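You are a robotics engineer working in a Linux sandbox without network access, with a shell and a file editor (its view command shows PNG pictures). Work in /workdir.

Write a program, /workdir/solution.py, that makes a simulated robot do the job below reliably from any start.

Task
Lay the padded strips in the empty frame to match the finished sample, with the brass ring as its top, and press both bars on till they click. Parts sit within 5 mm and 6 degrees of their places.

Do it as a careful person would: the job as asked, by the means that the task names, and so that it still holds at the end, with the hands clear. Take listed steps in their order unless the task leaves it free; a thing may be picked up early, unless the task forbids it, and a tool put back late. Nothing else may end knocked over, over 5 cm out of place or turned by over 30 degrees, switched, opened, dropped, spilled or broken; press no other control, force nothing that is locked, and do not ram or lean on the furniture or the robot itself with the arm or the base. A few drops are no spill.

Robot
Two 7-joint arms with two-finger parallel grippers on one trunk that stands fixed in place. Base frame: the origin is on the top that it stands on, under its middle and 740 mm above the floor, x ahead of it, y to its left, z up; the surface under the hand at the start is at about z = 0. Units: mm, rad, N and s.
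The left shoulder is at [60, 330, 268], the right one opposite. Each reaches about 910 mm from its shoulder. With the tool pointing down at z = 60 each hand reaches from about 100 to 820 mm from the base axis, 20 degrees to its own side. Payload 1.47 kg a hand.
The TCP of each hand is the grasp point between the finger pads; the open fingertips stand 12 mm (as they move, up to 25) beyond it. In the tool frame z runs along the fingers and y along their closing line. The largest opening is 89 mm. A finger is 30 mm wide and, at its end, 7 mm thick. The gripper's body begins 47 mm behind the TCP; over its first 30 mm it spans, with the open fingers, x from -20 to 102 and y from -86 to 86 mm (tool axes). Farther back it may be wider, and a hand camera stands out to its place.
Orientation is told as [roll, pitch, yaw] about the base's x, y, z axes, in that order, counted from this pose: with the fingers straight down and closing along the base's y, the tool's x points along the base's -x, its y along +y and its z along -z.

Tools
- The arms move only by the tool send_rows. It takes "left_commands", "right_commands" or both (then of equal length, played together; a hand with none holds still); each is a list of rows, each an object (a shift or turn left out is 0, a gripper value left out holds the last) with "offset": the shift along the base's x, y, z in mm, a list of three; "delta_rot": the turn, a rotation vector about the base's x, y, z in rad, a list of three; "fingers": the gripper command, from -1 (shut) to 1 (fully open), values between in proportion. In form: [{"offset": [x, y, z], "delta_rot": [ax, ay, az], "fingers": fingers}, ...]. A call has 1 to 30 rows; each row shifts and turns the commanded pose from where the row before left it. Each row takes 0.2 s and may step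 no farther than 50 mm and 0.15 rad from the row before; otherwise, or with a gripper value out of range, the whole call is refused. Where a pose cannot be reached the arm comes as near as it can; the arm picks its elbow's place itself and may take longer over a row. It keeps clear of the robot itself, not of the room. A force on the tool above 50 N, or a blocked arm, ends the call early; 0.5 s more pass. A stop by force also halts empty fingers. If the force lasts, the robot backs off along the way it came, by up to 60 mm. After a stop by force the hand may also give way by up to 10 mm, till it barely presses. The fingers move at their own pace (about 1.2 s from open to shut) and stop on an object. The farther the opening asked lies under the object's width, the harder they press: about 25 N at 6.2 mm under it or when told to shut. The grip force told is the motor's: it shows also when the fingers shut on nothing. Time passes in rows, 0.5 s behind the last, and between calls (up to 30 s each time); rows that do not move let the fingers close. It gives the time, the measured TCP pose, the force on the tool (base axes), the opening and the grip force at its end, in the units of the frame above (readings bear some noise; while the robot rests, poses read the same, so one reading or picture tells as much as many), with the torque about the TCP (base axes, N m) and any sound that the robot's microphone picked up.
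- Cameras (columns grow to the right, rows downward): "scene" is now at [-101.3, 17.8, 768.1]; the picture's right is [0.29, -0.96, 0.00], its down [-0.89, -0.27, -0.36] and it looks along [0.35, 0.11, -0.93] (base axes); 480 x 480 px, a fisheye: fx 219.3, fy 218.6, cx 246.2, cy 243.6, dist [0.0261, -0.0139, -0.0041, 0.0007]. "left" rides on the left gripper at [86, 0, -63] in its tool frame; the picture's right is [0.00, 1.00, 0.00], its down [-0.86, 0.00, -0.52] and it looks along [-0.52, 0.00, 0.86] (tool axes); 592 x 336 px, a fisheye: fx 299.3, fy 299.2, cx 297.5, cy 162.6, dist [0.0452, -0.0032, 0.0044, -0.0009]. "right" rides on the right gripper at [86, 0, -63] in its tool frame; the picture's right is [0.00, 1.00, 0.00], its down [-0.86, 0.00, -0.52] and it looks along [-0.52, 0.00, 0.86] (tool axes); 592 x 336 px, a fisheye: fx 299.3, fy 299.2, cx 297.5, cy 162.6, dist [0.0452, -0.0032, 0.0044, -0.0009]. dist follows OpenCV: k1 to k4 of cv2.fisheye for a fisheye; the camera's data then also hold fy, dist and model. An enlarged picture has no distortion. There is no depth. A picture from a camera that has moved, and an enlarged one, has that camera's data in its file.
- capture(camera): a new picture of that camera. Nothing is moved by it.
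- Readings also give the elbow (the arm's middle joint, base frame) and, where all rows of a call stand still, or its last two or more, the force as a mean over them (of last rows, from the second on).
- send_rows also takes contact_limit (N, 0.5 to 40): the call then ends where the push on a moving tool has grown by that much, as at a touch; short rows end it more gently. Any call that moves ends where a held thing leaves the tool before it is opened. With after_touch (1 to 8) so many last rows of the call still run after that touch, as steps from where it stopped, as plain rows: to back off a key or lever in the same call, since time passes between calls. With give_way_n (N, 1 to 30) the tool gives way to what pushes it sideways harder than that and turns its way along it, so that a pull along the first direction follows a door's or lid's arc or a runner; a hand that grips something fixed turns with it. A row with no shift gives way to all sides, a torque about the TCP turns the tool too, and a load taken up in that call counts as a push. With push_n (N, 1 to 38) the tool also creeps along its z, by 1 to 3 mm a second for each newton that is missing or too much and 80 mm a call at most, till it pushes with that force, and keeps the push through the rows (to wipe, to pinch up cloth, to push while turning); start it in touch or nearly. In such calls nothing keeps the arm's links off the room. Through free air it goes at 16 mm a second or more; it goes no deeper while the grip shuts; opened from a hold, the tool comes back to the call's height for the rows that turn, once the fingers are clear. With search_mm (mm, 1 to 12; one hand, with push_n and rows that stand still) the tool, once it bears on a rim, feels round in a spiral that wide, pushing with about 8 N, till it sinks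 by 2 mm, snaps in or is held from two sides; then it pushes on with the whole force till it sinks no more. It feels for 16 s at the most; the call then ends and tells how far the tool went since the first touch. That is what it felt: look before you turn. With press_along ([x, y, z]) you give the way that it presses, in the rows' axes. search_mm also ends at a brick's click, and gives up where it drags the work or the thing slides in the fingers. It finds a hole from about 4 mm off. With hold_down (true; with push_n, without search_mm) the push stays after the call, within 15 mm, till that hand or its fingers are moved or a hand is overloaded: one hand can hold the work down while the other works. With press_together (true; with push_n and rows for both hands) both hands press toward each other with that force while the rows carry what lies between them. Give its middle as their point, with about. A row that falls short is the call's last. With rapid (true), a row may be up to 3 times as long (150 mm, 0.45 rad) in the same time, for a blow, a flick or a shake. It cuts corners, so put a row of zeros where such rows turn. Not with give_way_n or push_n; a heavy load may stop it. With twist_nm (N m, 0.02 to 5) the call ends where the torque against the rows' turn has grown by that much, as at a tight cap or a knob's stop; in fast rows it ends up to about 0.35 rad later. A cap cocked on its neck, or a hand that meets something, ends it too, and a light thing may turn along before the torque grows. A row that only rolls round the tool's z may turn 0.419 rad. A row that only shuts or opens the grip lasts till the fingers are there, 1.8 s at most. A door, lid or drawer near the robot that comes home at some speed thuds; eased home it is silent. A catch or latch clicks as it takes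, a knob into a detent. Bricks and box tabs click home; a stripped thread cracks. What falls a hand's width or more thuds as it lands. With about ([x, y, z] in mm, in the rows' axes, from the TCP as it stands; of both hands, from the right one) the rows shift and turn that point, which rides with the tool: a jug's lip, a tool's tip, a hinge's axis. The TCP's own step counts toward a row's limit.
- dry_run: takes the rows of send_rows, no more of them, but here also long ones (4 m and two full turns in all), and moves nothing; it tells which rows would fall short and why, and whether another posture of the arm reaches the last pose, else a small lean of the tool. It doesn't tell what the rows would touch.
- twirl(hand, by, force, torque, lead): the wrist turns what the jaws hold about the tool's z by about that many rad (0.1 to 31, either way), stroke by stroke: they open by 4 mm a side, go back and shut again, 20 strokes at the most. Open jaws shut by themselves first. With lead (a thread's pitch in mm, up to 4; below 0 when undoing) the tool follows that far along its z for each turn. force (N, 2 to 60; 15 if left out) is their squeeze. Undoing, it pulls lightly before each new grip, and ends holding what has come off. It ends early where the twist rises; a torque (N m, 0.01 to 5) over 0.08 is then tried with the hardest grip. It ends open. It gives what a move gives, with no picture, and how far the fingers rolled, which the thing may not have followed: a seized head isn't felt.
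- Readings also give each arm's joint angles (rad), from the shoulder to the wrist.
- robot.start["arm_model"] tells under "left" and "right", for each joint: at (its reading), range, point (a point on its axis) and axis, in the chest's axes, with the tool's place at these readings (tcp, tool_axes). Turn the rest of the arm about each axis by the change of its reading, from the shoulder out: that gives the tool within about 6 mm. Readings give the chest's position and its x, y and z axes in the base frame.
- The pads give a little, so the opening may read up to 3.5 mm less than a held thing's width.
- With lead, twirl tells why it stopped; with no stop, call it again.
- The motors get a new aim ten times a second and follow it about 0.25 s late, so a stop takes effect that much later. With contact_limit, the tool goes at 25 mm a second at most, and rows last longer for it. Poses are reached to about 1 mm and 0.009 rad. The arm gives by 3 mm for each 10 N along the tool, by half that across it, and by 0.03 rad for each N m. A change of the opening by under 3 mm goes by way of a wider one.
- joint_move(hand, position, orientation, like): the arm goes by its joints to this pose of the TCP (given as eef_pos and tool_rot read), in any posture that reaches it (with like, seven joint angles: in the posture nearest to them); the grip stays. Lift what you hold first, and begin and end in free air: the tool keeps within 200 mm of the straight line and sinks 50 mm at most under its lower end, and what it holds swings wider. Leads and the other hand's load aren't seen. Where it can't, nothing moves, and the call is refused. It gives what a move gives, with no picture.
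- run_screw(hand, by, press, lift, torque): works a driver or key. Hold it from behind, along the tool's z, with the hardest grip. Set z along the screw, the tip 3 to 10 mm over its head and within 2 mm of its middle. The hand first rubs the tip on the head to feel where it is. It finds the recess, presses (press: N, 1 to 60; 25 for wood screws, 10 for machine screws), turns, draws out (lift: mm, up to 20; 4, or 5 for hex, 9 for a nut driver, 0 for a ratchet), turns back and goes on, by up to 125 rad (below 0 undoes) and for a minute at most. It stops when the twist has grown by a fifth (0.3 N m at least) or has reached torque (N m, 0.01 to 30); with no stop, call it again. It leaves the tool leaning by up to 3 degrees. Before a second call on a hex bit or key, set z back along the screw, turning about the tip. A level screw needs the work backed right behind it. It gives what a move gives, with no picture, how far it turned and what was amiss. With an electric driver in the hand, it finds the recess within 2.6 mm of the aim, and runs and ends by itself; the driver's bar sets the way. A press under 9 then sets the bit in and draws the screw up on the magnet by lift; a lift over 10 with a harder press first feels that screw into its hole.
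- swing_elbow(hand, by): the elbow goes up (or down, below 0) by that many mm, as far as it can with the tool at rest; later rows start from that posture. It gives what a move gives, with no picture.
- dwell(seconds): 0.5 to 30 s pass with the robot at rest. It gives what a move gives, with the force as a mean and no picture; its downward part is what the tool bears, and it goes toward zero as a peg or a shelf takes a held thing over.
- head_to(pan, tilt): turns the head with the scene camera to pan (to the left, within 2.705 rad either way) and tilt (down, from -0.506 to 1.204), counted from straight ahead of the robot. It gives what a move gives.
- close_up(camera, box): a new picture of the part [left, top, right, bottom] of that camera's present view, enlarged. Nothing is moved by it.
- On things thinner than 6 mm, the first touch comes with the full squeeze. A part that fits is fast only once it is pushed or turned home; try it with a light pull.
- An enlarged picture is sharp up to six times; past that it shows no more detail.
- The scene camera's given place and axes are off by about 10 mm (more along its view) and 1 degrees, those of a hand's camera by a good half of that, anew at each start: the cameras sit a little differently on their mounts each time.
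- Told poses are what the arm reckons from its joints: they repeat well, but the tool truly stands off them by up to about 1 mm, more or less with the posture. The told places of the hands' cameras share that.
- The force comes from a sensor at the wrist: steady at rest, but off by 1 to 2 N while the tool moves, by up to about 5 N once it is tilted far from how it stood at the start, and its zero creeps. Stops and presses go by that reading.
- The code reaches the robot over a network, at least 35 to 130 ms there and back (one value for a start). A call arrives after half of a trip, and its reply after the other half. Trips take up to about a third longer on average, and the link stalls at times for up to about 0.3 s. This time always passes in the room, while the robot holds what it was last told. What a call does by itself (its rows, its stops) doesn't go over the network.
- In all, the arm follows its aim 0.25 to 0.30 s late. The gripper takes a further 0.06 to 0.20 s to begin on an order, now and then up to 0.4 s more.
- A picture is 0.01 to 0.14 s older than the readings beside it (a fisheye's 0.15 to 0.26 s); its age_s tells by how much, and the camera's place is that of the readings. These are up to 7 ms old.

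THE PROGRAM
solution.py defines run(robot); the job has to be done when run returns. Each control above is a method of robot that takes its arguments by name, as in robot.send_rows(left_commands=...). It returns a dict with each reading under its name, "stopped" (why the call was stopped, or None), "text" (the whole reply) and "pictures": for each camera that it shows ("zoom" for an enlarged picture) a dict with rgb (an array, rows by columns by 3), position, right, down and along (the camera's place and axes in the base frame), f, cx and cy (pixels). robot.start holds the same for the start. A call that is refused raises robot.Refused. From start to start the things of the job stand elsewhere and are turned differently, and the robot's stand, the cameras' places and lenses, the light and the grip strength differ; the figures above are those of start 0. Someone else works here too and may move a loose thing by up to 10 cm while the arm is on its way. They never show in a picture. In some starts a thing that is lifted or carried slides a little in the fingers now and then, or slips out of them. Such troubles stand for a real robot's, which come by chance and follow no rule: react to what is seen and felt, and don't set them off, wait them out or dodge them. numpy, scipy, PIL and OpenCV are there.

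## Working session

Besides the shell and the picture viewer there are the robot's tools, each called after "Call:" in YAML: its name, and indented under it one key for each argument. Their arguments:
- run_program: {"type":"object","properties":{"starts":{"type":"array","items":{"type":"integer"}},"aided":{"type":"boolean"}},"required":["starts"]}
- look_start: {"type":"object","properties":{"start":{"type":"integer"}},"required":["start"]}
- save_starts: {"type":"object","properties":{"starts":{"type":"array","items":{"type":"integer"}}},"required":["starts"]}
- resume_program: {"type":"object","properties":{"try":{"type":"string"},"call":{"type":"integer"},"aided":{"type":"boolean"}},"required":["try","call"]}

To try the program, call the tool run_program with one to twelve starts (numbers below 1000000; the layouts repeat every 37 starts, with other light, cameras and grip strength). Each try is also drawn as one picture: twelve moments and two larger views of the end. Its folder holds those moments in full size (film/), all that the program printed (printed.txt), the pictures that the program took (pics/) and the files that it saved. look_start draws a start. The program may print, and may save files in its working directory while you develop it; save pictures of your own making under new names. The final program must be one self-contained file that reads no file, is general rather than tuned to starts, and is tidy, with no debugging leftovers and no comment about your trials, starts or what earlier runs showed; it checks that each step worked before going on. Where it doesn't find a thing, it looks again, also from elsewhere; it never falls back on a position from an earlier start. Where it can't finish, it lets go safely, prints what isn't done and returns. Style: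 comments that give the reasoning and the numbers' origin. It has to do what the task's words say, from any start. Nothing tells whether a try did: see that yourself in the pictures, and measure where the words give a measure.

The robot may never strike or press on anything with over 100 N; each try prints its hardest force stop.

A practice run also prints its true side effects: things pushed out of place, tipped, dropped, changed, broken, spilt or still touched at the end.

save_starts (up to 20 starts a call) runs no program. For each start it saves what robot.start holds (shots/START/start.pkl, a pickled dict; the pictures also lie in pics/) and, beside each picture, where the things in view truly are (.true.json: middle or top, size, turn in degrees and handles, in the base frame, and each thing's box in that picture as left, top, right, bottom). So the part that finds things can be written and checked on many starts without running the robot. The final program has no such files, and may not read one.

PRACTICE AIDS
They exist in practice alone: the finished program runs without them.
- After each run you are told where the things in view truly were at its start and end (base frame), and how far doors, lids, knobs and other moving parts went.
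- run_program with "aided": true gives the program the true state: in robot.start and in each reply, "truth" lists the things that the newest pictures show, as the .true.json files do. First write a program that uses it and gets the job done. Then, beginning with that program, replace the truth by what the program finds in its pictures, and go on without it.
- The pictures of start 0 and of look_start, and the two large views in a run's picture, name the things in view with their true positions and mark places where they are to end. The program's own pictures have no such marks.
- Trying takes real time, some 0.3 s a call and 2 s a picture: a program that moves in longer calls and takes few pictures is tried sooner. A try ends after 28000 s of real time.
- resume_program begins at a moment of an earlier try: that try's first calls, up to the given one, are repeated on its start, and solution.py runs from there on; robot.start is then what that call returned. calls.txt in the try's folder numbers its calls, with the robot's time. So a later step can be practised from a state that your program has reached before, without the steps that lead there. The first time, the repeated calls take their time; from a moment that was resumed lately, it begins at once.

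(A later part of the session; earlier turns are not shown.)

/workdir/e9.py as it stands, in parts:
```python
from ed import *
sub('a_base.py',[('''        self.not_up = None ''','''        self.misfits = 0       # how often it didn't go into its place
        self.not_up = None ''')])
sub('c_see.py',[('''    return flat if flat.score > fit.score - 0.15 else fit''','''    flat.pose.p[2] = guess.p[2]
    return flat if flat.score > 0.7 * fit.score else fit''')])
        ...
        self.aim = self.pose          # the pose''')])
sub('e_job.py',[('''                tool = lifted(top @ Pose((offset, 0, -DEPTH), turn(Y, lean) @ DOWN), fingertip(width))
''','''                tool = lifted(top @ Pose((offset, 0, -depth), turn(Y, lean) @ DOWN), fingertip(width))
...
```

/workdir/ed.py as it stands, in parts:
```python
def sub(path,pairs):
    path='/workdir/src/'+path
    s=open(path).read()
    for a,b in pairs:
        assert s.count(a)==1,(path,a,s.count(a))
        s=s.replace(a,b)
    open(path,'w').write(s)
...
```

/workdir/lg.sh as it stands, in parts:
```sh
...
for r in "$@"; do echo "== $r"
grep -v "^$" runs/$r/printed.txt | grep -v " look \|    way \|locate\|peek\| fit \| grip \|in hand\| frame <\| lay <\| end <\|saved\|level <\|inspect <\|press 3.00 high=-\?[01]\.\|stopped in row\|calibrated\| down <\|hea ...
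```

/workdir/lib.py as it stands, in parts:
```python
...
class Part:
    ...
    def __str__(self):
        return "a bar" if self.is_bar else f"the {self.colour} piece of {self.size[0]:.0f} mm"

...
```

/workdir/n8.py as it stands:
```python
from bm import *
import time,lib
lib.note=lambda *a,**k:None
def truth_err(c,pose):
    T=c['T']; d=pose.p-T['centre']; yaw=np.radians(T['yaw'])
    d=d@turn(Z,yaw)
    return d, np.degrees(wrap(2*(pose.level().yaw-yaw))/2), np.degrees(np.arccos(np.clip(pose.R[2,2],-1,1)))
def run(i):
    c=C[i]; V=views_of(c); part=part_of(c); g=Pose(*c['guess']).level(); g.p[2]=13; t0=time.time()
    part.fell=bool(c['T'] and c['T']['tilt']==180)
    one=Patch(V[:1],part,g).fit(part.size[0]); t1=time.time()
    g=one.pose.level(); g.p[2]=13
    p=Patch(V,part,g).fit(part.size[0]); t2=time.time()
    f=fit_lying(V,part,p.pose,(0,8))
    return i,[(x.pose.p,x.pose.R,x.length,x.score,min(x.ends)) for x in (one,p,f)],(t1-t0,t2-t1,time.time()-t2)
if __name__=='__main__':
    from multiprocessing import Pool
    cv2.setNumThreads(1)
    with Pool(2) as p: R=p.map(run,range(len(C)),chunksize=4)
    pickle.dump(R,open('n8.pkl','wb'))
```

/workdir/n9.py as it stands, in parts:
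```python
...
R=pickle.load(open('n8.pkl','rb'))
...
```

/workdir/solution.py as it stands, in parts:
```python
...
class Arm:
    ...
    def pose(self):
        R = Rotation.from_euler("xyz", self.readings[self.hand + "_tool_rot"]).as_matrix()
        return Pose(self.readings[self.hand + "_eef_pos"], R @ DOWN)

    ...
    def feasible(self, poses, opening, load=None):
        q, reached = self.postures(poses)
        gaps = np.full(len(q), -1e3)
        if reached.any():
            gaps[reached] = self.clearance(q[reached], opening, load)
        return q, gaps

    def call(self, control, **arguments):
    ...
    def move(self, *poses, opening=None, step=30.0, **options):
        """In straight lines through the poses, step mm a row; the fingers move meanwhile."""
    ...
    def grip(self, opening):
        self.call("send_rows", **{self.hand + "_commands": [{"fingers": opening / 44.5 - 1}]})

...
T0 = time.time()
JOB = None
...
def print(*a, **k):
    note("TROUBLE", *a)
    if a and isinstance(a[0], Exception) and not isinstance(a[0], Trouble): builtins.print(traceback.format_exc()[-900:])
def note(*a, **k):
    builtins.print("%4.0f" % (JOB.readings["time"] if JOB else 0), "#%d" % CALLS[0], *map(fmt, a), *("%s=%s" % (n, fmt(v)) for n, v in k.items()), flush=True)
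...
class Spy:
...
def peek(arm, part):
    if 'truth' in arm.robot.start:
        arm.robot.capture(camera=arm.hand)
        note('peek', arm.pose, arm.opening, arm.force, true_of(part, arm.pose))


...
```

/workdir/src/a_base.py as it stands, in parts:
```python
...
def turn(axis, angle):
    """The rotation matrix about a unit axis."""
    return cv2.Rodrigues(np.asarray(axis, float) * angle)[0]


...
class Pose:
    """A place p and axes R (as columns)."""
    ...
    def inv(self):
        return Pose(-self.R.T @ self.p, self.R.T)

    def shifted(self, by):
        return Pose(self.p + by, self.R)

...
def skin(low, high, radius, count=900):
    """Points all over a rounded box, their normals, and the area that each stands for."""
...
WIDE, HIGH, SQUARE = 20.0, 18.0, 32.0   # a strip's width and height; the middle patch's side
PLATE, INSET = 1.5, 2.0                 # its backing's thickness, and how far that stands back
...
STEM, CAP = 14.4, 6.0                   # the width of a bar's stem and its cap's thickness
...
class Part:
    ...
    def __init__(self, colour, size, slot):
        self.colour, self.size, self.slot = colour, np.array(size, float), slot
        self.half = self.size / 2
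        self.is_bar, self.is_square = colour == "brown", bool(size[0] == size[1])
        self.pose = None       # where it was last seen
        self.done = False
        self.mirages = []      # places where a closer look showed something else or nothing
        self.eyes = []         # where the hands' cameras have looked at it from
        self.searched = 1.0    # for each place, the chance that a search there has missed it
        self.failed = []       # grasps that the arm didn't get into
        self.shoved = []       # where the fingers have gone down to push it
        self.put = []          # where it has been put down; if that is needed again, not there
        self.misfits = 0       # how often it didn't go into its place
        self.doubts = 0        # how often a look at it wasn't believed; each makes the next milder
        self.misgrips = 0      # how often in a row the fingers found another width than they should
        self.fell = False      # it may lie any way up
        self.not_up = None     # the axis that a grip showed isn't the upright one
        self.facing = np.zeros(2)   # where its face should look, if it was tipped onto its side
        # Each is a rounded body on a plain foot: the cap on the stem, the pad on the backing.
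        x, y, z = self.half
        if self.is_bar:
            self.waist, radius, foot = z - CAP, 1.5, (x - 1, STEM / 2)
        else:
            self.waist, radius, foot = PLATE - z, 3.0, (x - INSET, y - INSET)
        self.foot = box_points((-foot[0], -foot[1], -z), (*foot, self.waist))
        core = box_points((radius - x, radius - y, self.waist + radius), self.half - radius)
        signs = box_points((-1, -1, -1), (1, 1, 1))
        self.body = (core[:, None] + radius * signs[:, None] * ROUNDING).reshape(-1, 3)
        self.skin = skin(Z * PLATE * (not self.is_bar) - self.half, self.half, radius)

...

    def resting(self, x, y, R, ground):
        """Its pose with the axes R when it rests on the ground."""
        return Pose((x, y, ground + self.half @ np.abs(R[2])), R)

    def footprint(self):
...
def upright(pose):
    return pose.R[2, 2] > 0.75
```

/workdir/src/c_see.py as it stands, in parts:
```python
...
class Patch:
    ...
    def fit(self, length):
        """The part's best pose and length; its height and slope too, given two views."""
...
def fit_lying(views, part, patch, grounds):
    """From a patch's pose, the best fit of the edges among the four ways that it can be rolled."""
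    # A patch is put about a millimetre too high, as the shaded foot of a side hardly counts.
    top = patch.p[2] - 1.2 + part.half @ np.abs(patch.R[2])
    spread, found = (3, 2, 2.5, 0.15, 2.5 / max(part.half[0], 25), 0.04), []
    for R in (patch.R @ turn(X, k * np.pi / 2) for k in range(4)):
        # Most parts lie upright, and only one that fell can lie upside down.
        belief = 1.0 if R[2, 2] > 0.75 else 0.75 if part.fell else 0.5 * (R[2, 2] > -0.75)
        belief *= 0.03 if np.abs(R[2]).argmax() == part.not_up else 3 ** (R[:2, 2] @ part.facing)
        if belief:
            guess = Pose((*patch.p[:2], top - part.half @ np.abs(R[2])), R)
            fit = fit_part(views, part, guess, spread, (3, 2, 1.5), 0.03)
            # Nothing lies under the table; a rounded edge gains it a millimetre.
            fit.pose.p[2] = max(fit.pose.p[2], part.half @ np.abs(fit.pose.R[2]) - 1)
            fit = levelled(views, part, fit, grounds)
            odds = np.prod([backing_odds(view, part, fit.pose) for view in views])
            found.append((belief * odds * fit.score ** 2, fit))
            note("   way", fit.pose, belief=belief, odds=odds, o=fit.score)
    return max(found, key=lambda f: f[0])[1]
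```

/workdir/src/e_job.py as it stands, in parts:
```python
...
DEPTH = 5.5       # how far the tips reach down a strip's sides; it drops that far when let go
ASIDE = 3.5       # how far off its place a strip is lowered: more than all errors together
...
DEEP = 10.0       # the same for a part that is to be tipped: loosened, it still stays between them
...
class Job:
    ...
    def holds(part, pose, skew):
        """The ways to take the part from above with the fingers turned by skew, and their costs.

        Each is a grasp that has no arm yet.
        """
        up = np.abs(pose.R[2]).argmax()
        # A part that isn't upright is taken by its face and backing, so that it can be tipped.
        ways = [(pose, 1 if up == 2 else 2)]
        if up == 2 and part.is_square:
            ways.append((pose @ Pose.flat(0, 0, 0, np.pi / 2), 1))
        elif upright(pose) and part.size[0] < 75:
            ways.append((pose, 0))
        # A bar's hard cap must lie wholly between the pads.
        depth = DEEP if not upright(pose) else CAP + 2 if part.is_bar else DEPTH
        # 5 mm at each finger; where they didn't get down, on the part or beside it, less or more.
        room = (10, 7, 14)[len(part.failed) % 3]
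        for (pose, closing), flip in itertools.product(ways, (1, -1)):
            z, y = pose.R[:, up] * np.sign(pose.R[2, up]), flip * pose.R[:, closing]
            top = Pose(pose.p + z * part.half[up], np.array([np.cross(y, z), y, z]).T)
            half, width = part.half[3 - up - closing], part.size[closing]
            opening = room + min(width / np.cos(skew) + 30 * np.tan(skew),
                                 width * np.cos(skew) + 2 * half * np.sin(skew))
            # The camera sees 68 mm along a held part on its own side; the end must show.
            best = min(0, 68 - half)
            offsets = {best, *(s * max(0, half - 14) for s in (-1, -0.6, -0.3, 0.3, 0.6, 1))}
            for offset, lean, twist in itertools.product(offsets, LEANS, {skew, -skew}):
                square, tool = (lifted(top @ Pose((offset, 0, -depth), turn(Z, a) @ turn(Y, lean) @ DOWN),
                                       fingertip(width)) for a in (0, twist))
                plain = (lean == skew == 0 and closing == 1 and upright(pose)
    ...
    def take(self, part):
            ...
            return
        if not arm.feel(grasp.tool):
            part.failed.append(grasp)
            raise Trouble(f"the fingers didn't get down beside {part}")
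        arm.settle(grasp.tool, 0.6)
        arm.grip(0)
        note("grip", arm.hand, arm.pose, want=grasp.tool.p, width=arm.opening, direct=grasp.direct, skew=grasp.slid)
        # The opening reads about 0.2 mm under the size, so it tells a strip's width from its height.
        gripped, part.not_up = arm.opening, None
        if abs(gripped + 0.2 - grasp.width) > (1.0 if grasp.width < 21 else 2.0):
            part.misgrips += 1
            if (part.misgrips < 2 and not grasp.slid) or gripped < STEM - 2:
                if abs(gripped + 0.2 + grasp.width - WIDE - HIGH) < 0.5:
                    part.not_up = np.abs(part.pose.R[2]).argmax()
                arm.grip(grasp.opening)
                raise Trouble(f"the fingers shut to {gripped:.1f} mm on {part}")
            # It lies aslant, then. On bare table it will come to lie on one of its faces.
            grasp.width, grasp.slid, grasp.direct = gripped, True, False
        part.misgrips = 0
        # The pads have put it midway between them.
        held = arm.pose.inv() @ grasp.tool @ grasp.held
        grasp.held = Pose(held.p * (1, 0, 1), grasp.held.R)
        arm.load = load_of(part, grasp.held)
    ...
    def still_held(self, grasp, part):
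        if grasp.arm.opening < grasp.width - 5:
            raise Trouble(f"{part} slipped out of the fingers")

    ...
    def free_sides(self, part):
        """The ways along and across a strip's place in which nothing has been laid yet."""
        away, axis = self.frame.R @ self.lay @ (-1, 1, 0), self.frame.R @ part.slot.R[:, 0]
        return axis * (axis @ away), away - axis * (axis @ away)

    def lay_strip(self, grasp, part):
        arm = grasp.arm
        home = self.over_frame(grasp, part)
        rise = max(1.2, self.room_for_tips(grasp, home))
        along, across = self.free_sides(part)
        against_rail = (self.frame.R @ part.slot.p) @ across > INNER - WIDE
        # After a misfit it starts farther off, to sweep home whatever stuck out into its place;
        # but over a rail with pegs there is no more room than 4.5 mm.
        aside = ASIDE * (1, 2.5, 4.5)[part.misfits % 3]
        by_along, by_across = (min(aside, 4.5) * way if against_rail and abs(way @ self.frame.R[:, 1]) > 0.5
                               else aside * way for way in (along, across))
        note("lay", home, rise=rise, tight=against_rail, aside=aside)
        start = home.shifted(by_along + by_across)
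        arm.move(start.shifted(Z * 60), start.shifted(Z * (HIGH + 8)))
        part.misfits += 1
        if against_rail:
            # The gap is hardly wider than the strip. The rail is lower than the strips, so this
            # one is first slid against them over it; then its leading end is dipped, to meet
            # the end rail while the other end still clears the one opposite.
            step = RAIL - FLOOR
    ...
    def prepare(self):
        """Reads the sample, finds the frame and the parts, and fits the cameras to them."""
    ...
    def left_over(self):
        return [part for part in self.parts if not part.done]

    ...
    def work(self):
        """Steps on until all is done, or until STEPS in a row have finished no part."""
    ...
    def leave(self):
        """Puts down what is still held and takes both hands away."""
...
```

View /workdir/v/a.png

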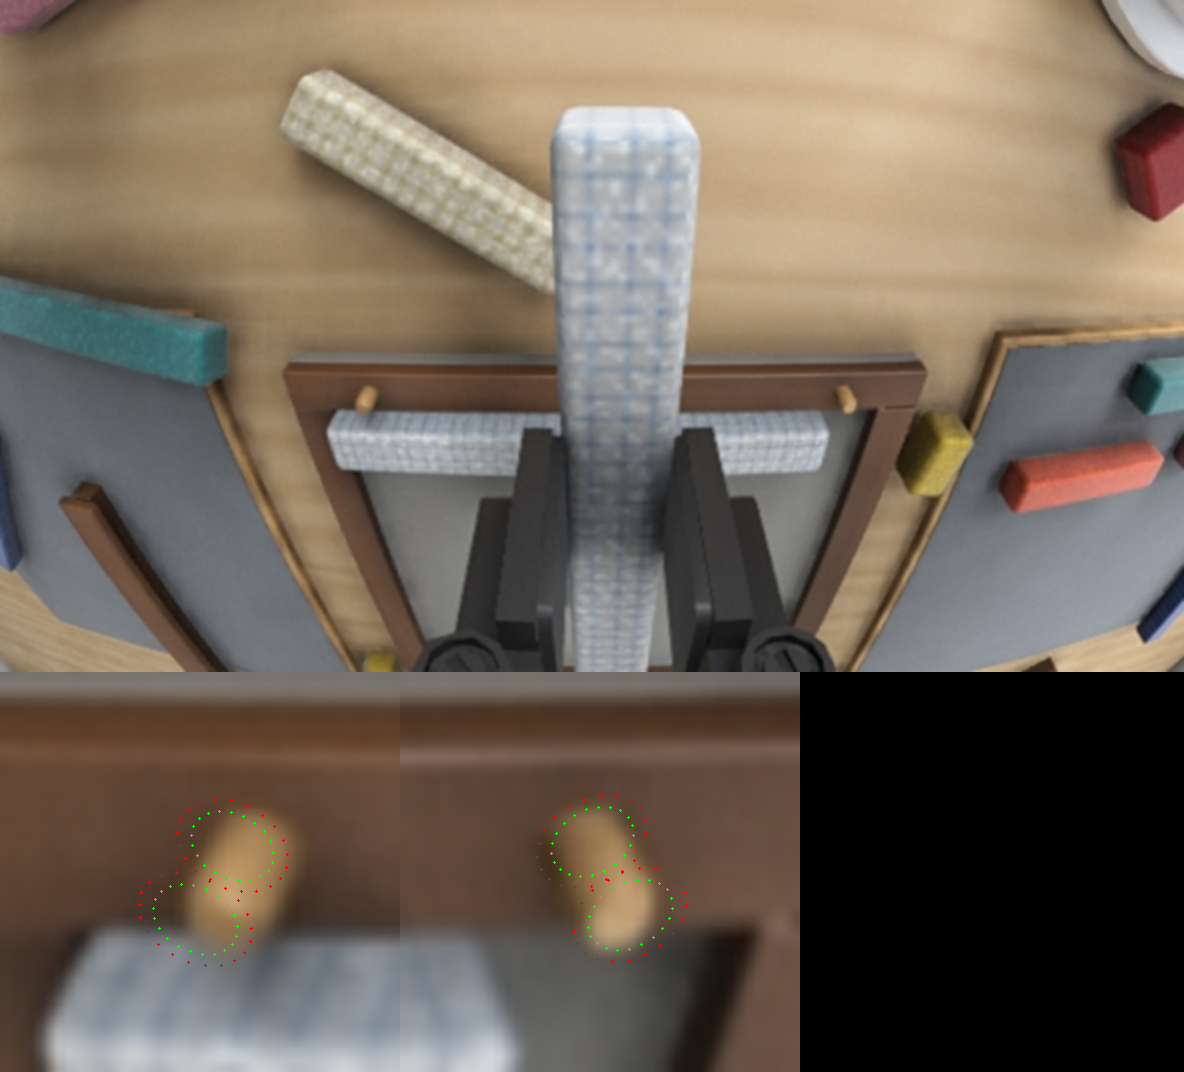

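```bash
cd /workdir && python3 - <<'E'
from ed import *
sub('a_base.py', [
("        self.not_up = None     # the axis that a grip showed isn't the upright one\n",
 "        self.felt = None       # the width that a grip found instead of the one expected\n"),
("        self.skin = skin(Z * PLATE",
 "        # The turns about its length in which it can rest; a bar's side leans on cap and stem.\n"
 "        side = np.pi / 2 - self.is_bar * np.arctan2(y - foot[1], 2 * z - CAP + radius / 2)\n"
 "        self.rolls = [turn(X, angle) for angle in (0, side, -side, np.pi)]\n"
 "        self.skin = skin(Z * PLATE"),
('''    def resting(self, x, y, R, ground):
        """Its pose with the axes R when it rests on the ground."""
        return Pose((x, y, ground + self.half @ np.abs(R[2])), R)
''','''    def below(self, R):
        """How far its lowest point lies under its middle when its axes are R."""
        return -(np.vstack([self.body, self.foot]) @ R[2]).min()

    def resting(self, x, y, R, ground):
        """Its pose with the axes R when it rests on the ground."""
        return Pose((x, y, ground + self.below(R)), R)

    def width(self, R):
        """What the fingers span: its sides or, if those are up and down, its face and backing."""
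        if np.abs(R[2]).argmax() < 2:
            return self.size[2]
        return STEM if self.is_bar and R[2, 2] < 0 else self.size[1]
'''),
])
sub('c_see.py', [
('''    up = np.abs(pose.R[2]).argmax()
    normal = pose.R[:, up] * np.sign(pose.R[2, up])
''','''    own_up = max([X, -X] + [roll[2] for roll in part.rolls], key=lambda up: up @ pose.R[2])
    up, normal = np.abs(own_up).argmax(), pose.R @ own_up
'''),
("    for R in (patch.R @ turn(X, k * np.pi / 2) for k in range(4)):\n", "    for R in (patch.R @ roll for roll in part.rolls):\n"),
("        belief *= 0.03 if np.abs(R[2]).argmax() == part.not_up else 3 ** (R[:2, 2] @ part.facing)\n",
 "        belief *= 3 ** (R[:2, 2] @ part.facing) if part.felt in (None, part.width(R)) else 0.03\n"),
("top - part.half @ np.abs(R[2])), R)", "top - part.below(-R)), R)"),
('''            # Nothing lies under the table; a rounded edge gains it a millimetre.
            fit.pose.p[2] = max(fit.pose.p[2], part.half @ np.abs(fit.pose.R[2]) - 1)
''','''            # Nothing lies under the table.
            fit.pose.p[2] = max(fit.pose.p[2], part.below(fit.pose.R))
'''),
])
sub('e_job.py', [
('''        # A bar's hard cap must lie wholly between the pads.
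        depth = DEEP if not upright(pose) else CAP + 2 if part.is_bar else DEPTH
''','''        # A bar's hard cap must lie wholly between the pads or, upside down, well under the tips.
        depth = CAP + 2 if part.is_bar and up == 2 else DEPTH if upright(pose) else DEEP
'''),
("            half, width = part.half[3 - up - closing], part.size[closing]\n",
 "            half, width = part.half[3 - up - closing], part.width(pose.R) if closing else part.size[0]\n"),
("        gripped, part.not_up = arm.opening, None\n", "        gripped, part.felt = arm.opening, None\n"),
('''                if abs(gripped + 0.2 + grasp.width - WIDE - HIGH) < 0.5:
                    part.not_up = np.abs(part.pose.R[2]).argmax()
''','''                part.felt = next((w for w in map(part.width, part.rolls) if abs(gripped + 0.2 - w) < 0.5), None)
'''),
('''        # but over a rail with pegs there is no more room than 4.5 mm.
        aside = ASIDE * (1, 2.5, 4.5)[part.misfits % 3]
        by_along, by_across = (min(aside, 4.5) * way if against_rail and abs(way @ self.frame.R[:, 1]) > 0.5
                               else aside * way for way in (along, across))
''','''        # but toward a rail's pegs there are only 5.5 mm, so the middle of that is tried first.
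        aside, by_pegs = ((ASIDE, 2.9), (9, 2), (16, 4.2))[part.misfits % 3]
        by_along, by_across = (way * (by_pegs if against_rail and abs(way @ self.frame.R[:, 1]) > 0.5 else aside)
                               for way in (along, across))
'''),
])
E
grep -n "not_up" src/*.py *.py | grep -v "^lib\|^solution"; cat > x4.py <<'E'


def run(robot):
    global JOB
    job = JOB = Job(Spy(robot))
    job.prepare()
    rnd = np.random.default_rng(1)
    dropped = {}
    def drop(grasp, why):
        arm = grasp.arm
        arm.grip(grasp.width + 7); arm.call("dwell", seconds=0.5); arm.grip(0)
        note("DROP", grasp.part, why)
        peek(arm, grasp.part)
        job.still_held(grasp, grasp.part)
    if job.frame.p[1] < 150:
        job.parts = job.parts[-2:] + job.parts[:-2]
        old = job.over_frame
        def over(grasp, part):
            n = dropped[part] = dropped.get(part, 0) + 1
            home = old(grasp, part); arm = grasp.arm
            if part.is_bar and n < 3:
                mid = Pose((arm.aim @ grasp.held).p)
                for r in ((0.9, -0.9, 0.7, -0.7) if n == 1 else (0.0,)):
                    to = (mid @ Pose(R=turn(arm.aim.R[:, 0], r)) @ mid.inv() @ arm.aim).shifted(Z * 10)
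                    if arm.feasible([to], 30)[1][0] > 25: arm.move(to); break
                drop(grasp, "hover")
            if not part.is_bar: job.parts[2:] = []; job.holding = None; raise SystemExit
            return home
        job.over_frame = over
        keep = job.parts[2:]
        job.left_over = lambda: [p for p in job.parts if not p.done] if not all(p.done for p in job.parts[:2]) else []
    else:
        old = job.lower; oldover = job.over_frame
        def over(grasp, part):
            home = oldover(grasp, part); k = job.parts.index(part)
            if part not in dropped and k % 3 == 0 and k:
                dropped[part] = 1; drop(grasp, "hover")
            return home
        def lower(grasp, part, floor, height):
            k = job.parts.index(part)
            if part not in dropped and k % 3:
                dropped[part] = 1
                along, across = job.free_sides(part)
                if k % 3 == 2: grasp.arm.move(grasp.arm.aim.shifted(along * 9 + across * 6))
                drop(grasp, "low")
            return old(grasp, part, floor, height)
        job.lower, job.over_frame = lower, over
        job.left_over = lambda: [p for p in job.parts if not p.done] if not job.parts[8].done else []
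    job.work()
    job.leave()
    note("END", *job.left_over(), real=time.time() - T0)
    builtins.print('\n' * 3000)
E
./build.sh x4.py && python3 -m py_compile solution.py && cat n9.py | head -50
```

```text
e6.py:57:        self.not_up = None     # the axis that a grip showed isn't the upright one
e6.py:104:            belief *= 0.5 if np.abs(R[2]).argmax() == part.not_up else 1
e6.py:170:            if fit.score < 0.75 or not upright(fit.pose) or part.not_up is not None:
e6.py:194:        gripped, part.not_up = arm.opening, None
e6.py:197:                part.not_up = np.abs(part.pose.R[2]).argmax()
e8.py:2:sub('a_base.py',[('''        self.not_up = None ''','''        self.failed = []       # grasps that the arm didn't get into
e8.py:3:        self.not_up = None ''')])
e9.py:2:sub('a_base.py',[('''        self.not_up = None ''','''        self.misfits = 0       # how often it didn't go into its place
e9.py:3:        self.not_up = None ''')])
from n8 import *
R=pickle.load(open('n8.pkl','rb'))
np.set_printoptions(precision=2,suppress=True,linewidth=220)
print(np.mean([r[2] for r in R],0)); rows=[]
for i,(one,p,f),t in R:
    c=C[i]; T=c['T']
    if not T: continue
    d,dy,tilt=truth_err(c,Pose(*f[:2])); d1,dy1,_=truth_err(c,Pose(*one[:2])); L=c['size'][0]
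    if c['colour']=='red': dy=(dy+45)%90-45; dy1=(dy1+45)%90-45
    rows.append((i,T['tilt'],tilt,*d,dy,*d1[:2],dy1,one[2]-L,p[2]-L,one[3],p[3],f[3],one[4],p[4]))
A=np.array(rows); names='i Ttilt tilt dx dy dz dyaw dx1 dy1 dyaw1 L1 L2 q1 q2 o e1 e2'.split()
for k in range(3,17): print('  ',names[k],np.percentile(A[:,k],[0,1,5,50,95,99,100]))
print(names)
for r in A:
    if abs(r[1]-r[2])>9 or abs(r[5])>2.5 or abs(r[3])>4 or abs(r[4])>3 or abs(r[6])>4 or abs(r[10])>10 or abs(r[11])>7 or min(r[12:15])<0.55: print('%-6s %3d'%(C[int(r[0])]['colour'],C[int(r[0])]['size'][0]),len(C[int(r[0])]['views']),' '.join('%4.0f'%x for x in r[:3]),' '.join('%5.1f'%x for x in r[3:12]),' '.join('%3.0f'%(100*x) for x in r[12:15]),*r[15:].astype(int))
```

```bash
cd /workdir && export OMP_NUM_THREADS=1 && (time timeout 400 python3 n8.py) 2>&1 | tail -4 && python3 n9.py | cut -c1-130 | head -40
```

```text
real	3m27.414s
user	6m43.190s
sys	0m2.043s
[0.07 0.17 0.44]
   dx [-3.15 -2.57 -1.76  0.09  1.65  2.73 33.66]
   dy [-2.11 -1.74 -1.15  0.04  1.2   1.56  1.78]
   dz [-5.   -3.   -0.05  0.    1.04  2.05  3.64]
   dyaw [-2.39 -1.48 -1.01  0.14  1.04  1.54  6.16]
   dx1 [-7.41 -5.57 -4.48  0.68  4.95  6.41 28.33]
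   dy1 [-6.41 -5.66 -4.53 -0.6   4.    5.09  5.94]
   dyaw1 [-6.95 -6.44 -3.    0.09  1.5   3.88  5.78]
   L1 [-6.66 -5.42 -3.91  0.    6.57 11.31 47.13]
   L2 [-7.68 -3.6  -2.79 -0.    2.75  4.68 52.11]
   q1 [0.56 0.7  0.81 0.92 0.98 0.98 0.99]
   q2 [0.47 0.75 0.79 0.92 0.96 0.97 0.98]
   o [0.26 0.53 0.68 0.84 0.92 0.95 0.97]
   e1 [-1. -1. -1.  1.  1.  1.  1.]
   e2 [-1. -1. -1.  1.  1.  1.  1.]
['i', 'Ttilt', 'tilt', 'dx', 'dy', 'dz', 'dyaw', 'dx1', 'dy1', 'dyaw1', 'L1', 'L2', 'q1', 'q2', 'o', 'e1', 'e2']
green   52 2   71    7    0  -1.7   1.3  -3.0  -0.5  -1.1  -0.3  -2.5  -1.2  -0.7  94  94  84 1 1
green   52 2   72    7    0   0.1   0.8  -3.0   0.2  -1.4  -0.0  -1.0  -3.2  -1.8  94  94  80 1 1
green   52 2   73    7    0  -0.4   0.0  -3.0  -1.4  -1.4   0.6   3.9  -3.6  -2.1  94  92  67 1 1
orange  92 2   76    0    4   0.4   0.0   3.0  -0.2  -0.8  -2.1   0.3  -1.5  -0.5  95  95  91 1 1
white  172 2   77    0    0   0.6   0.1   0.0   0.4   8.4  -3.6  -0.2  12.0  -0.9  81  83  79 1 1
cream   72 2  116    0    0  -0.2  -0.7   0.0  -0.4  -1.2   0.3  -0.2  -0.9  -1.7  83  75  53 1 1
green   52 2  141    7    0  -1.6   1.3  -3.0  -0.9  -1.4  -0.5  -2.2  -0.7  -0.5  95  94  81 1 1
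green   52 2  142    7    0   0.1   0.7  -3.0  -0.2  -1.0   0.1  -0.0  -2.9  -2.2  94  94  78 1 1
white  172 2  173    0    0   0.3   0.3   0.0   0.3   9.7  -3.5  -0.2  17.9   0.5  80  82  80 -1 1
orange  92 2  185   90    0  -0.6   1.4  -1.0  -0.0   1.2  -1.9   0.0  -1.0  -0.3  91  88  65 1 1
blue   132 2  189   19    9   0.3  -0.5   0.7   0.1   0.9  -1.9   2.5  -5.3  -1.7  93  94  78 1 1
blue   132 3  190   53   14   0.6  -0.3  -0.9   0.3   3.2   4.7  -3.0   2.4   0.5  96  82  66 1 1
blue   132 2  191   57    7  -1.0  -0.6   0.7   0.1   3.8   5.6  -3.6   0.4   0.3  95  86  67 1 1
blue   132 3  192   55   16   0.2   0.1  -0.6   0.4   4.5   5.8  -3.4   0.8  -0.9  95  80  66 1 1
blue   132 2  193   57    8  -1.0  -0.5   1.0   0.5   4.4   5.7  -3.2   1.5   0.4  95  86  68 1 1
blue   132 3  194   56   16   0.3   0.5  -0.8   0.1   5.4   5.9  -3.7   1.7  -0.6  94  81  68 1 1
blue   132 3  195   90    0   0.3   0.0  -1.0   0.7   1.3  -2.0   0.9   1.7   2.3  84  83  67 1 1
teal   172 2  200    5    6   1.0   0.1   0.0   0.1   3.1   1.5  -4.0   0.0  -7.7  90  91  90 -1 1
teal   172 2  232    4    0   2.3   0.7  -5.0   0.5  -2.9   1.3   0.5  -6.7  -4.5  88  90  78 1 1
white  172 2  257    0    0   0.8  -0.8  -5.0  -0.2   2.3  -1.7  -0.3   0.0   8.5  92  90  77 -1 1
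white  152 2  330    5    5  -0.4  -0.1   2.1   0.2  -4.7   3.4  -2.5  10.5   2.3  85  82  95 1 1
pink   132 2  331   90    0  -1.5   1.5  -1.0   1.2   0.3  -1.0   1.0  -2.2   0.7  91  89  75 1 1
cream   72 3  364   90    0   0.1   0.4  -1.0  -0.1  -0.3  -0.9  -0.2  -1.7  -2.1  84  78  62 1 1
red     32 2  370    0   15  -2.1  -1.3   3.6   6.2   5.0   3.1   1.2   0.0   0.0  87  83  83 -1 1
```

Call:
run_program:
  starts: [53,60]
  aided: true

```text
start 53: the program ran to its end; ended at 574 s after 364 calls; force stops 0; side effects: none; picture: runs/034_start53/film.png
truly, at the start (base frame, mm): patchwork frame middle [366.0, 80.0, 11.0], turned -90.0 degrees; long padded strip middle [169.0, 385.0, 9.0], turned 86.0 degrees; short padded strip middle [202.0, 38.0, 9.0], turned -113.0 degrees; short padded strip middle [302.0, 436.0, 17.0], turned -103.0 degrees; short padded strip middle [303.0, 309.0, 17.0], turned -110.0 degrees; long padded strip middle [371.0, 440.0, 17.0], turned -89.0 degrees; short padded strip middle [581.0, 215.0, 9.0], turned -174.0 degrees; short padded strip middle [419.0, 461.0, 17.0], turned -89.0 degrees; long padded strip middle [423.0, 317.0, 17.0], turned -89.0 degrees; short padded strip middle [468.0, 432.0, 17.0], turned -89.0 degrees; padded square middle [194.0, 231.0, 9.0], turned -172.0 degrees; short padded strip middle [402.0, -163.0, 17.0], turned 103.0 degrees; long padded strip middle [378.0, -321.0, 17.0], turned 119.0 degrees; long padded strip middle [154.0, -414.0, 9.0], turned 12.0 degrees; short padded strip middle [300.0, -388.0, 13.0], turned 73.0 degrees; long padded strip middle [212.0, -121.0, 16.0], turned -131.0 degrees
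truly, at the end (base frame, mm): patchwork frame middle [366.0, 80.0, 11.0], turned -90.0 degrees; long padded strip middle [169.0, 385.0, 9.0], turned 86.0 degrees; short padded strip middle [202.0, 38.0, 9.0], turned -113.0 degrees; short padded strip middle [302.0, 436.0, 17.0], turned -103.0 degrees; short padded strip middle [303.0, 309.0, 17.0], turned -110.0 degrees; long padded strip middle [371.0, 440.0, 17.0], turned -89.0 degrees; short padded strip middle [581.0, 215.0, 9.0], turned -174.0 degrees; short padded strip middle [419.0, 461.0, 17.0], turned -89.0 degrees; long padded strip middle [423.0, 317.0, 17.0], turned -89.0 degrees; short padded strip middle [468.0, 432.0, 17.0], turned -89.0 degrees; padded square middle [194.0, 231.0, 9.0], turned -172.0 degrees; short padded strip middle [402.0, -163.0, 17.0], turned 103.0 degrees; long padded strip middle [378.0, -321.0, 17.0], turned 119.0 degrees; long padded strip middle [154.0, -414.0, 9.0], turned 12.0 degrees; short padded strip middle [300.0, -388.0, 13.0], turned 73.0 degrees; long padded strip middle [212.0, -121.0, 16.0], turned -131.0 degrees

start 60: the program ran to its end; ended at 822 s after 507 calls; force stops 0; side effects: none; picture: runs/034_start60/film.png
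truly, at the start (base frame, mm): patchwork frame middle [369.0, 244.0, 11.0], turned -94.0 degrees; long padded strip middle [245.0, 569.0, 17.0], turned -90.0 degrees; short padded strip middle [152.0, 309.0, 9.0], turned -174.0 degrees; short padded strip middle [192.0, 651.0, 9.0], turned 81.0 degrees; short padded strip middle [105.0, 234.0, 9.0], turned 7.0 degrees; long padded strip middle [306.0, 685.0, 17.0], turned -90.0 degrees; short padded strip middle [160.0, 109.0, 9.0], turned 30.0 degrees; short padded strip middle [140.0, 488.0, 9.0], turned 124.0 degrees; long padded strip middle [370.0, 477.0, 17.0], turned -108.0 degrees; short padded strip middle [522.0, 568.0, 14.0], turned -99.0 degrees; padded square middle [437.0, 673.0, 17.0], turned 88.0 degrees; short padded strip middle [104.0, -83.0, 9.0], turned 89.0 degrees; long padded strip middle [285.0, -269.0, 9.0], turned 160.0 degrees; long padded strip middle [387.0, -75.0, 17.0], turned 92.0 degrees; short padded strip middle [539.0, -115.0, 10.0], turned 70.0 degrees; long padded strip middle [306.0, 34.0, 17.0], turned -55.0 degrees
truly, at the end (base frame, mm): patchwork frame middle [369.0, 244.0, 11.0], turned -94.0 degrees; long padded strip middle [245.0, 569.0, 17.0], turned -90.0 degrees; short padded strip middle [152.0, 309.0, 9.0], turned -174.0 degrees; short padded strip middle [192.0, 651.0, 9.0], turned 81.0 degrees; short padded strip middle [105.0, 234.0, 9.0], turned 7.0 degrees; long padded strip middle [267.0, 241.0, 15.0], turned -94.0 degrees; short padded strip middle [160.0, 109.0, 9.0], turned 30.0 degrees; short padded strip middle [140.0, 488.0, 9.0], turned 124.0 degrees; long padded strip middle [370.0, 477.0, 17.0], turned -108.0 degrees; short padded strip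 middle [352.0, 159.0, 15.0], turned 176.0 degrees; padded square middle [437.0, 673.0, 17.0], turned 88.0 degrees; short padded strip middle [104.0, -83.0, 9.0], turned 89.0 degrees; long padded strip middle [285.0, -269.0, 9.0], turned 160.0 degrees; long padded strip middle [387.0, -75.0, 17.0], turned 92.0 degrees; short padded strip middle [539.0, -115.0, 10.0], turned 70.0 degrees; long padded strip middle [306.0, 34.0, 17.0], turned -55.0 degrees
```

```bash
cd /workdir; grep -v "^$" runs/034_start53/printed.txt | grep -v " look \|    way \|locate\|peek\|in hand\| frame <\|saved\|calibrated\|stopped in row" | sed 's/ piece of / /; s/ force=.*//; s/the //g; s/ truth=.*//' | cut -c1-150
```

```text
  91 #69 fit a bar <572.3 -145.3 14.4|-0.011 -0.046 -3.138> q=0.92 L=227.21 o=0.90 e=[1 1]
  97 #73 grip right <528.7 -145.3 42.6|0.010 0.045 0.004> want=[529 -145.7 42.3] width=26.00 direct=True skew=False
 111 #82 DROP a bar hover
 111 #83 TROUBLE a bar slipped out of fingers
 122 #91 fit a bar <334.7 73.3 17.4|-0.432 -0.003 1.619> q=0.78 L=236.36 o=0.84 e=[1 1]
 126 #94 fit a bar <334.8 73.3 17.3|-0.446 -0.002 1.619> q=0.73 L=236.75 o=0.69 e=[1 1]
 126 #94 TROUBLE what was taken for a bar is 237 mm long
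 147 #107 fit a bar <605.6 451.8 14.5|-0.020 -0.046 3.095> q=0.93 L=227.78 o=0.91 e=[1 1]
 154 #112 grip left <554.7 453.4 42.3|0.028 -0.259 -0.061> want=[555 453.6 41.7] width=26.00 direct=False skew=False
 156 #113 set down [620 450 4.7] <620.0 502.0 34.7|0.000 -0.300 -1.571> way=0
 166 #117 down <620.2 502.3 34.7|0.003 -0.304 -1.567> want=[620 502 34.7]
 178 #127 fit a bar <620.6 451.4 9.0|0.000 0.003 1.564> q=0.93 L=223.42 o=0.77 e=[1 1]
 185 #130 grip left <621.5 496.1 35.5|-0.002 0.000 -1.580> want=[620.9 496 34.8] width=26.00 direct=True skew=False
 196 #139 DROP a bar hover
 196 #140 TROUBLE a bar slipped out of fingers
 206 #148 fit a bar <332.6 73.0 9.0|0.000 0.000 1.633> q=0.72 L=229.73 o=0.63 e=[1 1]
 214 #152 grip left <330.1 117.1 34.6|-0.001 0.005 -1.503> want=[329.8 117.5 34.9] width=24.80 direct=True skew=False
 225 #162 on pegs [0 0 0] high=3.09
 232 #166 press 10.00 high=5.30
 232 #166 TROUBLE no click was heard from a bar
 233 #167 TROUBLE a bar doesn't lie flat in its place: its top is off by 5.3 mm
 243 #174 fit a bar <450.0 77.6 22.3|0.871 0.035 -1.580> q=0.81 L=229.75 o=0.57 e=[1 1]
 251 #177 fit a bar <448.3 79.2 23.1|-0.152 -0.003 -1.573> q=0.81 L=229.81 o=0.64 e=[1 1]
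 260 #181 grip left <452.2 35.2 48.8|0.150 0.003 1.567> want=[452.1 34.7 48.8] width=17.90 direct=True skew=False
 262 #182 TROUBLE fingers shut to 17.9 mm on a bar
 273 #190 fit a bar <448.3 80.2 24.3|1.144 0.002 -1.569> q=0.79 L=228.23 o=0.64 e=[1 1]
 278 #193 fit a bar <448.0 81.1 18.0|1.106 0.040 -1.566> q=0.83 L=230.37 o=0.66 e=[1 1]
 286 #196 TROUBLE fingers didn't get down beside a bar
 298 #204 fit a bar <450.9 79.8 16.3|-1.144 0.001 -1.574> q=0.79 L=227.90 o=0.66 e=[1 1]
 303 #207 fit a bar <446.3 81.5 16.3|1.144 0.001 -1.565> q=0.81 L=228.11 o=0.56 e=[1 1]
 311 #210 TROUBLE fingers didn't get down beside a bar
 322 #218 fit a bar <447.2 81.7 28.6|-0.797 -0.006 -1.571> q=0.81 L=232.79 o=0.76 e=[1 1]
 327 #221 fit a bar <451.0 82.9 16.3|-1.144 0.004 -1.573> q=0.80 L=233.47 o=0.64 e=[1 1]
 337 #226 grip left <439.2 38.6 42.2|-0.428 -0.003 1.567> want=[439.3 38.3 41.6] width=17.90 direct=False skew=False
 339 #227 set down [500 630 3.5] <547.5 631.0 33.9|-0.650 0.000 -2.749> way=-1.00
 351 #231 down <547.5 630.9 28.5|-0.651 0.000 -2.747> want=[547.5 631 33.9]
 365 #242 fit a bar <510.8 597.6 12.6|-0.269 -0.018 0.371> q=0.82 L=226.80 o=0.75 e=[1 1]
 377 #248 grip left <466.8 588.7 36.3|-0.272 -0.019 0.374> want=[466.4 587.7 36.8] width=15.60 direct=True skew=False
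 378 #249 TROUBLE fingers shut to 15.6 mm on a bar
 390 #257 fit a bar <515.1 598.4 13.6|-0.479 -0.020 0.374> q=0.83 L=227.12 o=0.82 e=[1 1]
 403 #263 grip left <594.3 640.3 42.1|-0.485 -0.288 0.848> want=[593.8 637.8 37.6] width=0.00 direct=False skew=True
 405 #264 TROUBLE fingers shut to 0.0 mm on a bar
 417 #272 fit a bar <513.8 590.6 11.7|-0.374 -0.006 0.312> q=0.81 L=226.95 o=0.81 e=[1 1]
 428 #277 grip left <416.4 569.5 35.3|-0.373 -0.005 0.311> want=[417 569.3 35.2] width=16.00 direct=False skew=False
 430 #278 set down [470 630 0] <370.9 630.0 35.0|0.000 0.000 -0.000> way=0
 439 #282 down <371.3 630.8 36.5|-0.002 -0.002 0.003> want=[370.9 630 35]
 456 #293 fit a bar <476.2 632.5 9.9|0.135 -0.000 0.001> q=0.57 L=224.31 o=0.81 e=[1 1]
 456 #293 TROUBLE views of a bar don't agree
 468 #301 fit a bar <475.7 632.7 10.2|0.123 -0.003 0.001> q=0.57 L=228.10 o=0.82 e=[1 1]
 478 #307 grip left <520.4 629.4 36.1|-0.122 0.005 -3.140> want=[520.2 629.6 36] width=14.80 direct=True skew=False
 479 #308 TROUBLE fingers shut to 14.8 mm on a bar
 491 #316 fit a bar <475.4 633.0 10.0|0.135 -0.001 -0.000> q=0.58 L=225.28 o=0.82 e=[1 1]
 498 #319 grip left <519.8 629.5 35.5|-0.136 0.000 -3.141> want=[519.9 629.5 35.7] width=15.20 direct=True skew=False
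 499 #320 set down [530 600 3.1] <574.4 600.0 34.8|0.000 0.000 3.142> way=0
 508 #324 down <574.8 600.1 35.9|0.003 0.003 3.141> want=[574.4 600 34.8]
 522 #335 fit a bar <537.5 601.2 9.8|0.114 -0.000 -0.000> q=0.57 L=218.15 o=0.78 e=[1 1]
 526 #338 fit a bar <531.6 600.2 9.5|-0.053 0.001 -0.000> q=0.69 L=227.46 o=0.78 e=[1 1]
 536 #342 grip left <487.1 601.3 35.9|-0.052 0.004 -0.001> want=[487.2 601.6 35.4] width=14.80 direct=True skew=False
 537 #343 TROUBLE fingers shut to 14.8 mm on a bar
 549 #351 fit a bar <532.0 600.9 9.6|0.048 -0.002 -0.003> q=0.90 L=227.85 o=0.84 e=[1 1]
 556 #354 grip left <487.4 600.0 35.8|0.051 0.000 -0.003> want=[487.4 599.7 35.4] width=14.40 direct=True skew=False
 557 #355 set down [440 630 0] <395.4 630.0 35.2|0.000 0.000 -0.000> way=0
 566 #359 down <395.8 630.3 35.7|-0.004 0.002 0.002> want=[395.4 630 35.2]
 574 #364 END a bar a bar white 172 mm white piece of 152 mm pink piece of 132 mm pink piece of 112 mm cream piece of 92 mm cream piece of 72 mm yello
```

```bash
cd /workdir && grep -v "^$" runs/034_start60/printed.txt | grep -v " look \|    way \|locate\|peek\|in hand\| frame <\|saved\|calibrated\|stopped in row" | sed 's/ piece of / /; s/ force=.*//; s/the //g; s/ truth=.*//' | cut -c1-140 | head -90
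```

```text
  94 #75 fit white 172 mm <307.3 685.8 18.5|-0.073 0.095 1.558> q=0.85 L=172.71 o=0.95 e=[1 1]
 102 #80 grip left <305.6 706.8 45.7|0.072 -0.094 -1.583> want=[305.4 706.5 45.8] width=19.70 direct=False skew=False
 103 #81 set down [650 -60 4.7] <650.0 -41.6 38.1|0.000 0.000 -1.571> way=0
 115 #85 down <649.7 -41.7 41.0|-0.002 -0.002 -1.572> want=[650 -41.6 38.1]
 131 #98 fit white 172 mm <648.3 -59.7 9.0|0.000 0.001 1.575> q=0.92 L=172.69 o=0.93 e=[1 1]
 137 #101 grip right <648.1 -41.6 38.8|-0.004 -0.002 -1.566> want=[648.2 -41.7 38.2] width=19.70 direct=True skew=False
 147 #109 lay <269.2 259.1 44.6|0.000 0.001 -1.632> rise=1.20 tight=False aside=3.50
 152 #112 end <268.5 259.0 45.9|0.002 0.002 -1.635> want=[268.8 258.7 45.8]
 159 #116 press 3.00 high=0.00
 176 #127 fit white 152 mm <522.5 568.2 16.5|0.254 0.043 1.417> q=0.82 L=152.19 o=0.95 e=[1 1]
 182 #130 grip left <530.9 576.5 44.7|-0.257 -0.042 -1.724> want=[531.2 576.2 44.4] width=19.20 direct=True skew=False
 190 #137 lay <357.6 158.6 45.3|0.001 0.006 3.077> rise=1.20 tight=False aside=3.50
 195 #141 DROP white 152 mm low
 195 #142 TROUBLE white 152 mm slipped out of fingers
 207 #151 fit white 152 mm <351.9 170.8 15.0|0.000 -0.002 -0.070> q=0.80 L=152.00 o=0.82 e=[1 -1]
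 211 #154 fit white 152 mm <352.5 170.4 15.0|-0.000 -0.002 -0.068> q=0.78 L=152.00 o=0.76 e=[1 -1]
 216 #156 push <353.9 191.1 43.5|0.000 0.000 3.075> out=11.17
 227 #165 push <446.2 153.1 43.5|0.000 0.000 3.075> out=3.01
 232 #168 TROUBLE fingers didn't get down beside white 152 mm
 244 #176 fit white 152 mm <351.1 159.5 15.0|-0.000 0.002 3.072> q=0.76 L=152.44 o=0.72 e=[-1 1]
 248 #179 fit white 152 mm <352.9 159.3 15.0|-0.000 0.002 3.072> q=0.78 L=152.00 o=0.78 e=[-1 1]
 253 #181 push <447.4 153.1 43.5|0.000 0.000 3.075> out=4.16
 258 #184 TROUBLE fingers didn't get down beside white 152 mm
 269 #192 fit white 152 mm <351.6 159.6 15.0|-0.000 0.001 3.072> q=0.80 L=152.00 o=0.81 e=[-1 1]
 273 #195 fit white 152 mm <351.7 159.4 15.0|-0.000 0.001 3.073> q=0.83 L=152.00 o=0.82 e=[-1 1]
 277 #197 push <446.1 153.1 43.5|0.000 0.000 3.075> out=2.92
 283 #200 TROUBLE fingers didn't get down beside white 152 mm
 295 #208 fit white 152 mm <353.5 159.1 15.0|-0.001 0.003 3.076> q=0.82 L=152.00 o=0.76 e=[-1 1]
 303 #211 fit white 152 mm <353.4 158.8 15.0|0.000 0.002 3.073> q=0.82 L=152.00 o=0.74 e=[-1 1]
 308 #213 push <447.9 153.0 43.5|0.000 0.000 3.075> out=4.67
 313 #216 TROUBLE fingers didn't get down beside white 152 mm
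 326 #224 fit white 152 mm <354.0 159.1 15.0|-0.000 0.002 3.074> q=0.81 L=153.77 o=0.89 e=[-1 1]
 333 #227 fit white 152 mm <353.8 159.0 15.0|0.000 0.001 3.073> q=0.80 L=153.41 o=0.84 e=[-1 1]
 337 #229 push <448.3 153.0 43.5|0.000 0.000 3.075> out=5.04
 342 #232 TROUBLE fingers didn't get down beside white 152 mm
 355 #240 fit white 152 mm <352.7 159.3 19.9|1.319 0.002 3.074> q=0.83 L=152.00 o=0.82 e=[-1 1]
 359 #243 fit white 152 mm <351.7 159.2 15.0|0.000 0.003 3.075> q=0.81 L=152.00 o=0.69 e=[-1 1]
 364 #245 push <446.2 153.1 43.5|0.000 0.000 3.075> out=2.95
 370 #248 TROUBLE fingers didn't get down beside white 152 mm
 382 #256 fit white 152 mm <354.0 159.2 15.0|-0.000 0.002 3.075> q=0.83 L=152.36 o=0.76 e=[-1 1]
 390 #259 fit white 152 mm <352.5 159.3 15.0|-0.000 0.002 3.074> q=0.83 L=152.00 o=0.75 e=[-1 1]
 394 #261 push <446.9 153.1 43.5|0.000 0.000 3.075> out=3.72
 400 #264 TROUBLE fingers didn't get down beside white 152 mm
 411 #272 fit white 152 mm <351.0 159.5 15.0|-0.000 0.001 3.073> q=0.71 L=152.00 o=0.80 e=[-1 1]
 415 #275 fit white 152 mm <350.9 159.6 15.0|-0.000 0.001 3.073> q=0.80 L=152.00 o=0.83 e=[-1 1]
 420 #277 push <445.3 153.2 43.5|0.000 0.000 3.075> out=2.12
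 426 #280 TROUBLE fingers didn't get down beside white 152 mm
 438 #288 fit white 152 mm <351.3 159.4 15.0|0.001 0.001 3.074> q=0.83 L=152.00 o=0.79 e=[-1 1]
 443 #291 fit white 152 mm <350.9 159.5 15.0|0.000 0.001 3.074> q=0.83 L=152.00 o=0.77 e=[-1 1]
 447 #293 push <445.3 153.2 43.5|0.000 0.000 -0.066> out=2.12
 454 #296 TROUBLE fingers didn't get down beside white 152 mm
 466 #304 fit white 152 mm <353.0 161.0 16.8|-0.668 0.010 3.072> q=0.69 L=152.00 o=0.61 e=[-1 1]
 470 #307 fit white 152 mm <351.9 159.5 15.0|-0.000 0.001 3.073> q=0.78 L=152.00 o=0.77 e=[-1 1]
 475 #309 push <446.4 153.1 43.5|0.000 0.000 3.075> out=3.15
 481 #312 TROUBLE fingers didn't get down beside white 152 mm
 492 #320 fit white 152 mm <351.0 159.4 15.0|0.000 0.000 3.072> q=0.88 L=152.00 o=0.80 e=[-1 1]
 496 #323 fit white 152 mm <351.2 159.4 15.0|-0.000 0.001 3.072> q=0.83 L=152.00 o=0.76 e=[-1 1]
 500 #325 push <445.6 153.2 43.5|0.000 0.000 3.075> out=2.41
 505 #328 TROUBLE fingers didn't get down beside white 152 mm
 517 #336 fit white 152 mm <351.4 159.3 15.0|0.000 0.001 3.073> q=0.85 L=152.00 o=0.90 e=[-1 1]
 522 #339 fit white 152 mm <351.2 159.4 15.0|-0.000 0.001 3.072> q=0.84 L=152.00 o=0.80 e=[-1 1]
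 526 #341 push <445.6 153.2 43.5|0.000 0.000 3.075> out=2.42
 532 #344 TROUBLE fingers didn't get down beside white 152 mm
 544 #352 fit white 152 mm <354.5 159.2 15.0|-0.000 0.001 3.073> q=0.82 L=152.00 o=0.85 e=[-1 1]
 553 #355 fit white 152 mm <354.4 159.1 15.0|0.000 0.001 3.072> q=0.82 L=152.00 o=0.82 e=[-1 1]
 558 #357 push <448.8 153.0 43.5|0.000 0.000 3.075> out=5.60
 563 #360 TROUBLE fingers didn't get down beside white 152 mm
 576 #368 fit white 152 mm <353.8 159.1 15.0|-0.000 0.002 3.074> q=0.80 L=152.76 o=0.81 e=[-1 1]
 584 #371 fit white 152 mm <353.2 159.1 15.0|-0.000 0.002 3.072> q=0.82 L=152.13 o=0.82 e=[-1 1]
 588 #373 push <447.6 153.0 43.5|0.000 0.000 3.075> out=4.42
 594 #376 TROUBLE fingers didn't get down beside white 152 mm
 605 #384 fit white 152 mm <350.5 160.0 16.2|-0.063 0.032 3.071> q=0.79 L=152.00 o=0.79 e=[-1 1]
 610 #387 fit white 152 mm <351.6 159.3 15.0|0.000 0.003 3.076> q=0.79 L=152.00 o=0.68 e=[-1 1]
 615 #389 push <446.1 153.1 43.5|0.000 0.000 3.075> out=2.86
 621 #392 TROUBLE fingers didn't get down beside white 152 mm
 633 #400 fit white 152 mm <353.6 159.3 15.0|-0.001 0.003 3.075> q=0.82 L=152.10 o=0.75 e=[-1 1]
 642 #403 fit white 152 mm <353.3 159.3 15.0|-0.001 0.003 3.075> q=0.82 L=152.00 o=0.74 e=[-1 1]
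 646 #405 push <447.7 153.0 43.5|0.000 0.000 3.075> out=4.50
 652 #408 TROUBLE fingers didn't get down beside white 152 mm
 663 #416 fit white 152 mm <352.1 160.1 16.9|-0.143 0.030 3.069> q=0.78 L=152.00 o=0.79 e=[-1 1]
 668 #419 fit white 152 mm <351.9 159.3 15.0|-0.000 0.001 3.073> q=0.81 L=152.07 o=0.81 e=[-1 1]
 673 #421 push <446.3 153.1 43.5|0.000 0.000 3.075> out=3.07
 679 #424 TROUBLE fingers didn't get down beside white 152 mm
 690 #432 fit white 152 mm <351.0 159.4 15.0|-0.000 0.000 3.072> q=0.88 L=153.90 o=0.87 e=[-1 1]
 695 #435 fit white 152 mm <351.2 159.5 15.0|-0.000 0.001 3.072> q=0.85 L=152.00 o=0.85 e=[-1 1]
 699 #437 push <445.7 153.2 43.5|0.000 0.000 -0.066> out=2.43
 705 #440 TROUBLE fingers didn't get down beside white 152 mm
 717 #448 fit white 152 mm <352.0 160.5 21.7|-1.835 -0.000 3.072> q=0.70 L=152.52 o=0.77 e=[-1 1]
 722 #451 fit white 152 mm <352.0 159.3 15.0|0.000 0.001 3.073> q=0.76 L=152.00 o=0.76 e=[-1 1]
 726 #453 push <446.4 153.1 43.5|0.000 0.000 3.075> out=3.21
```

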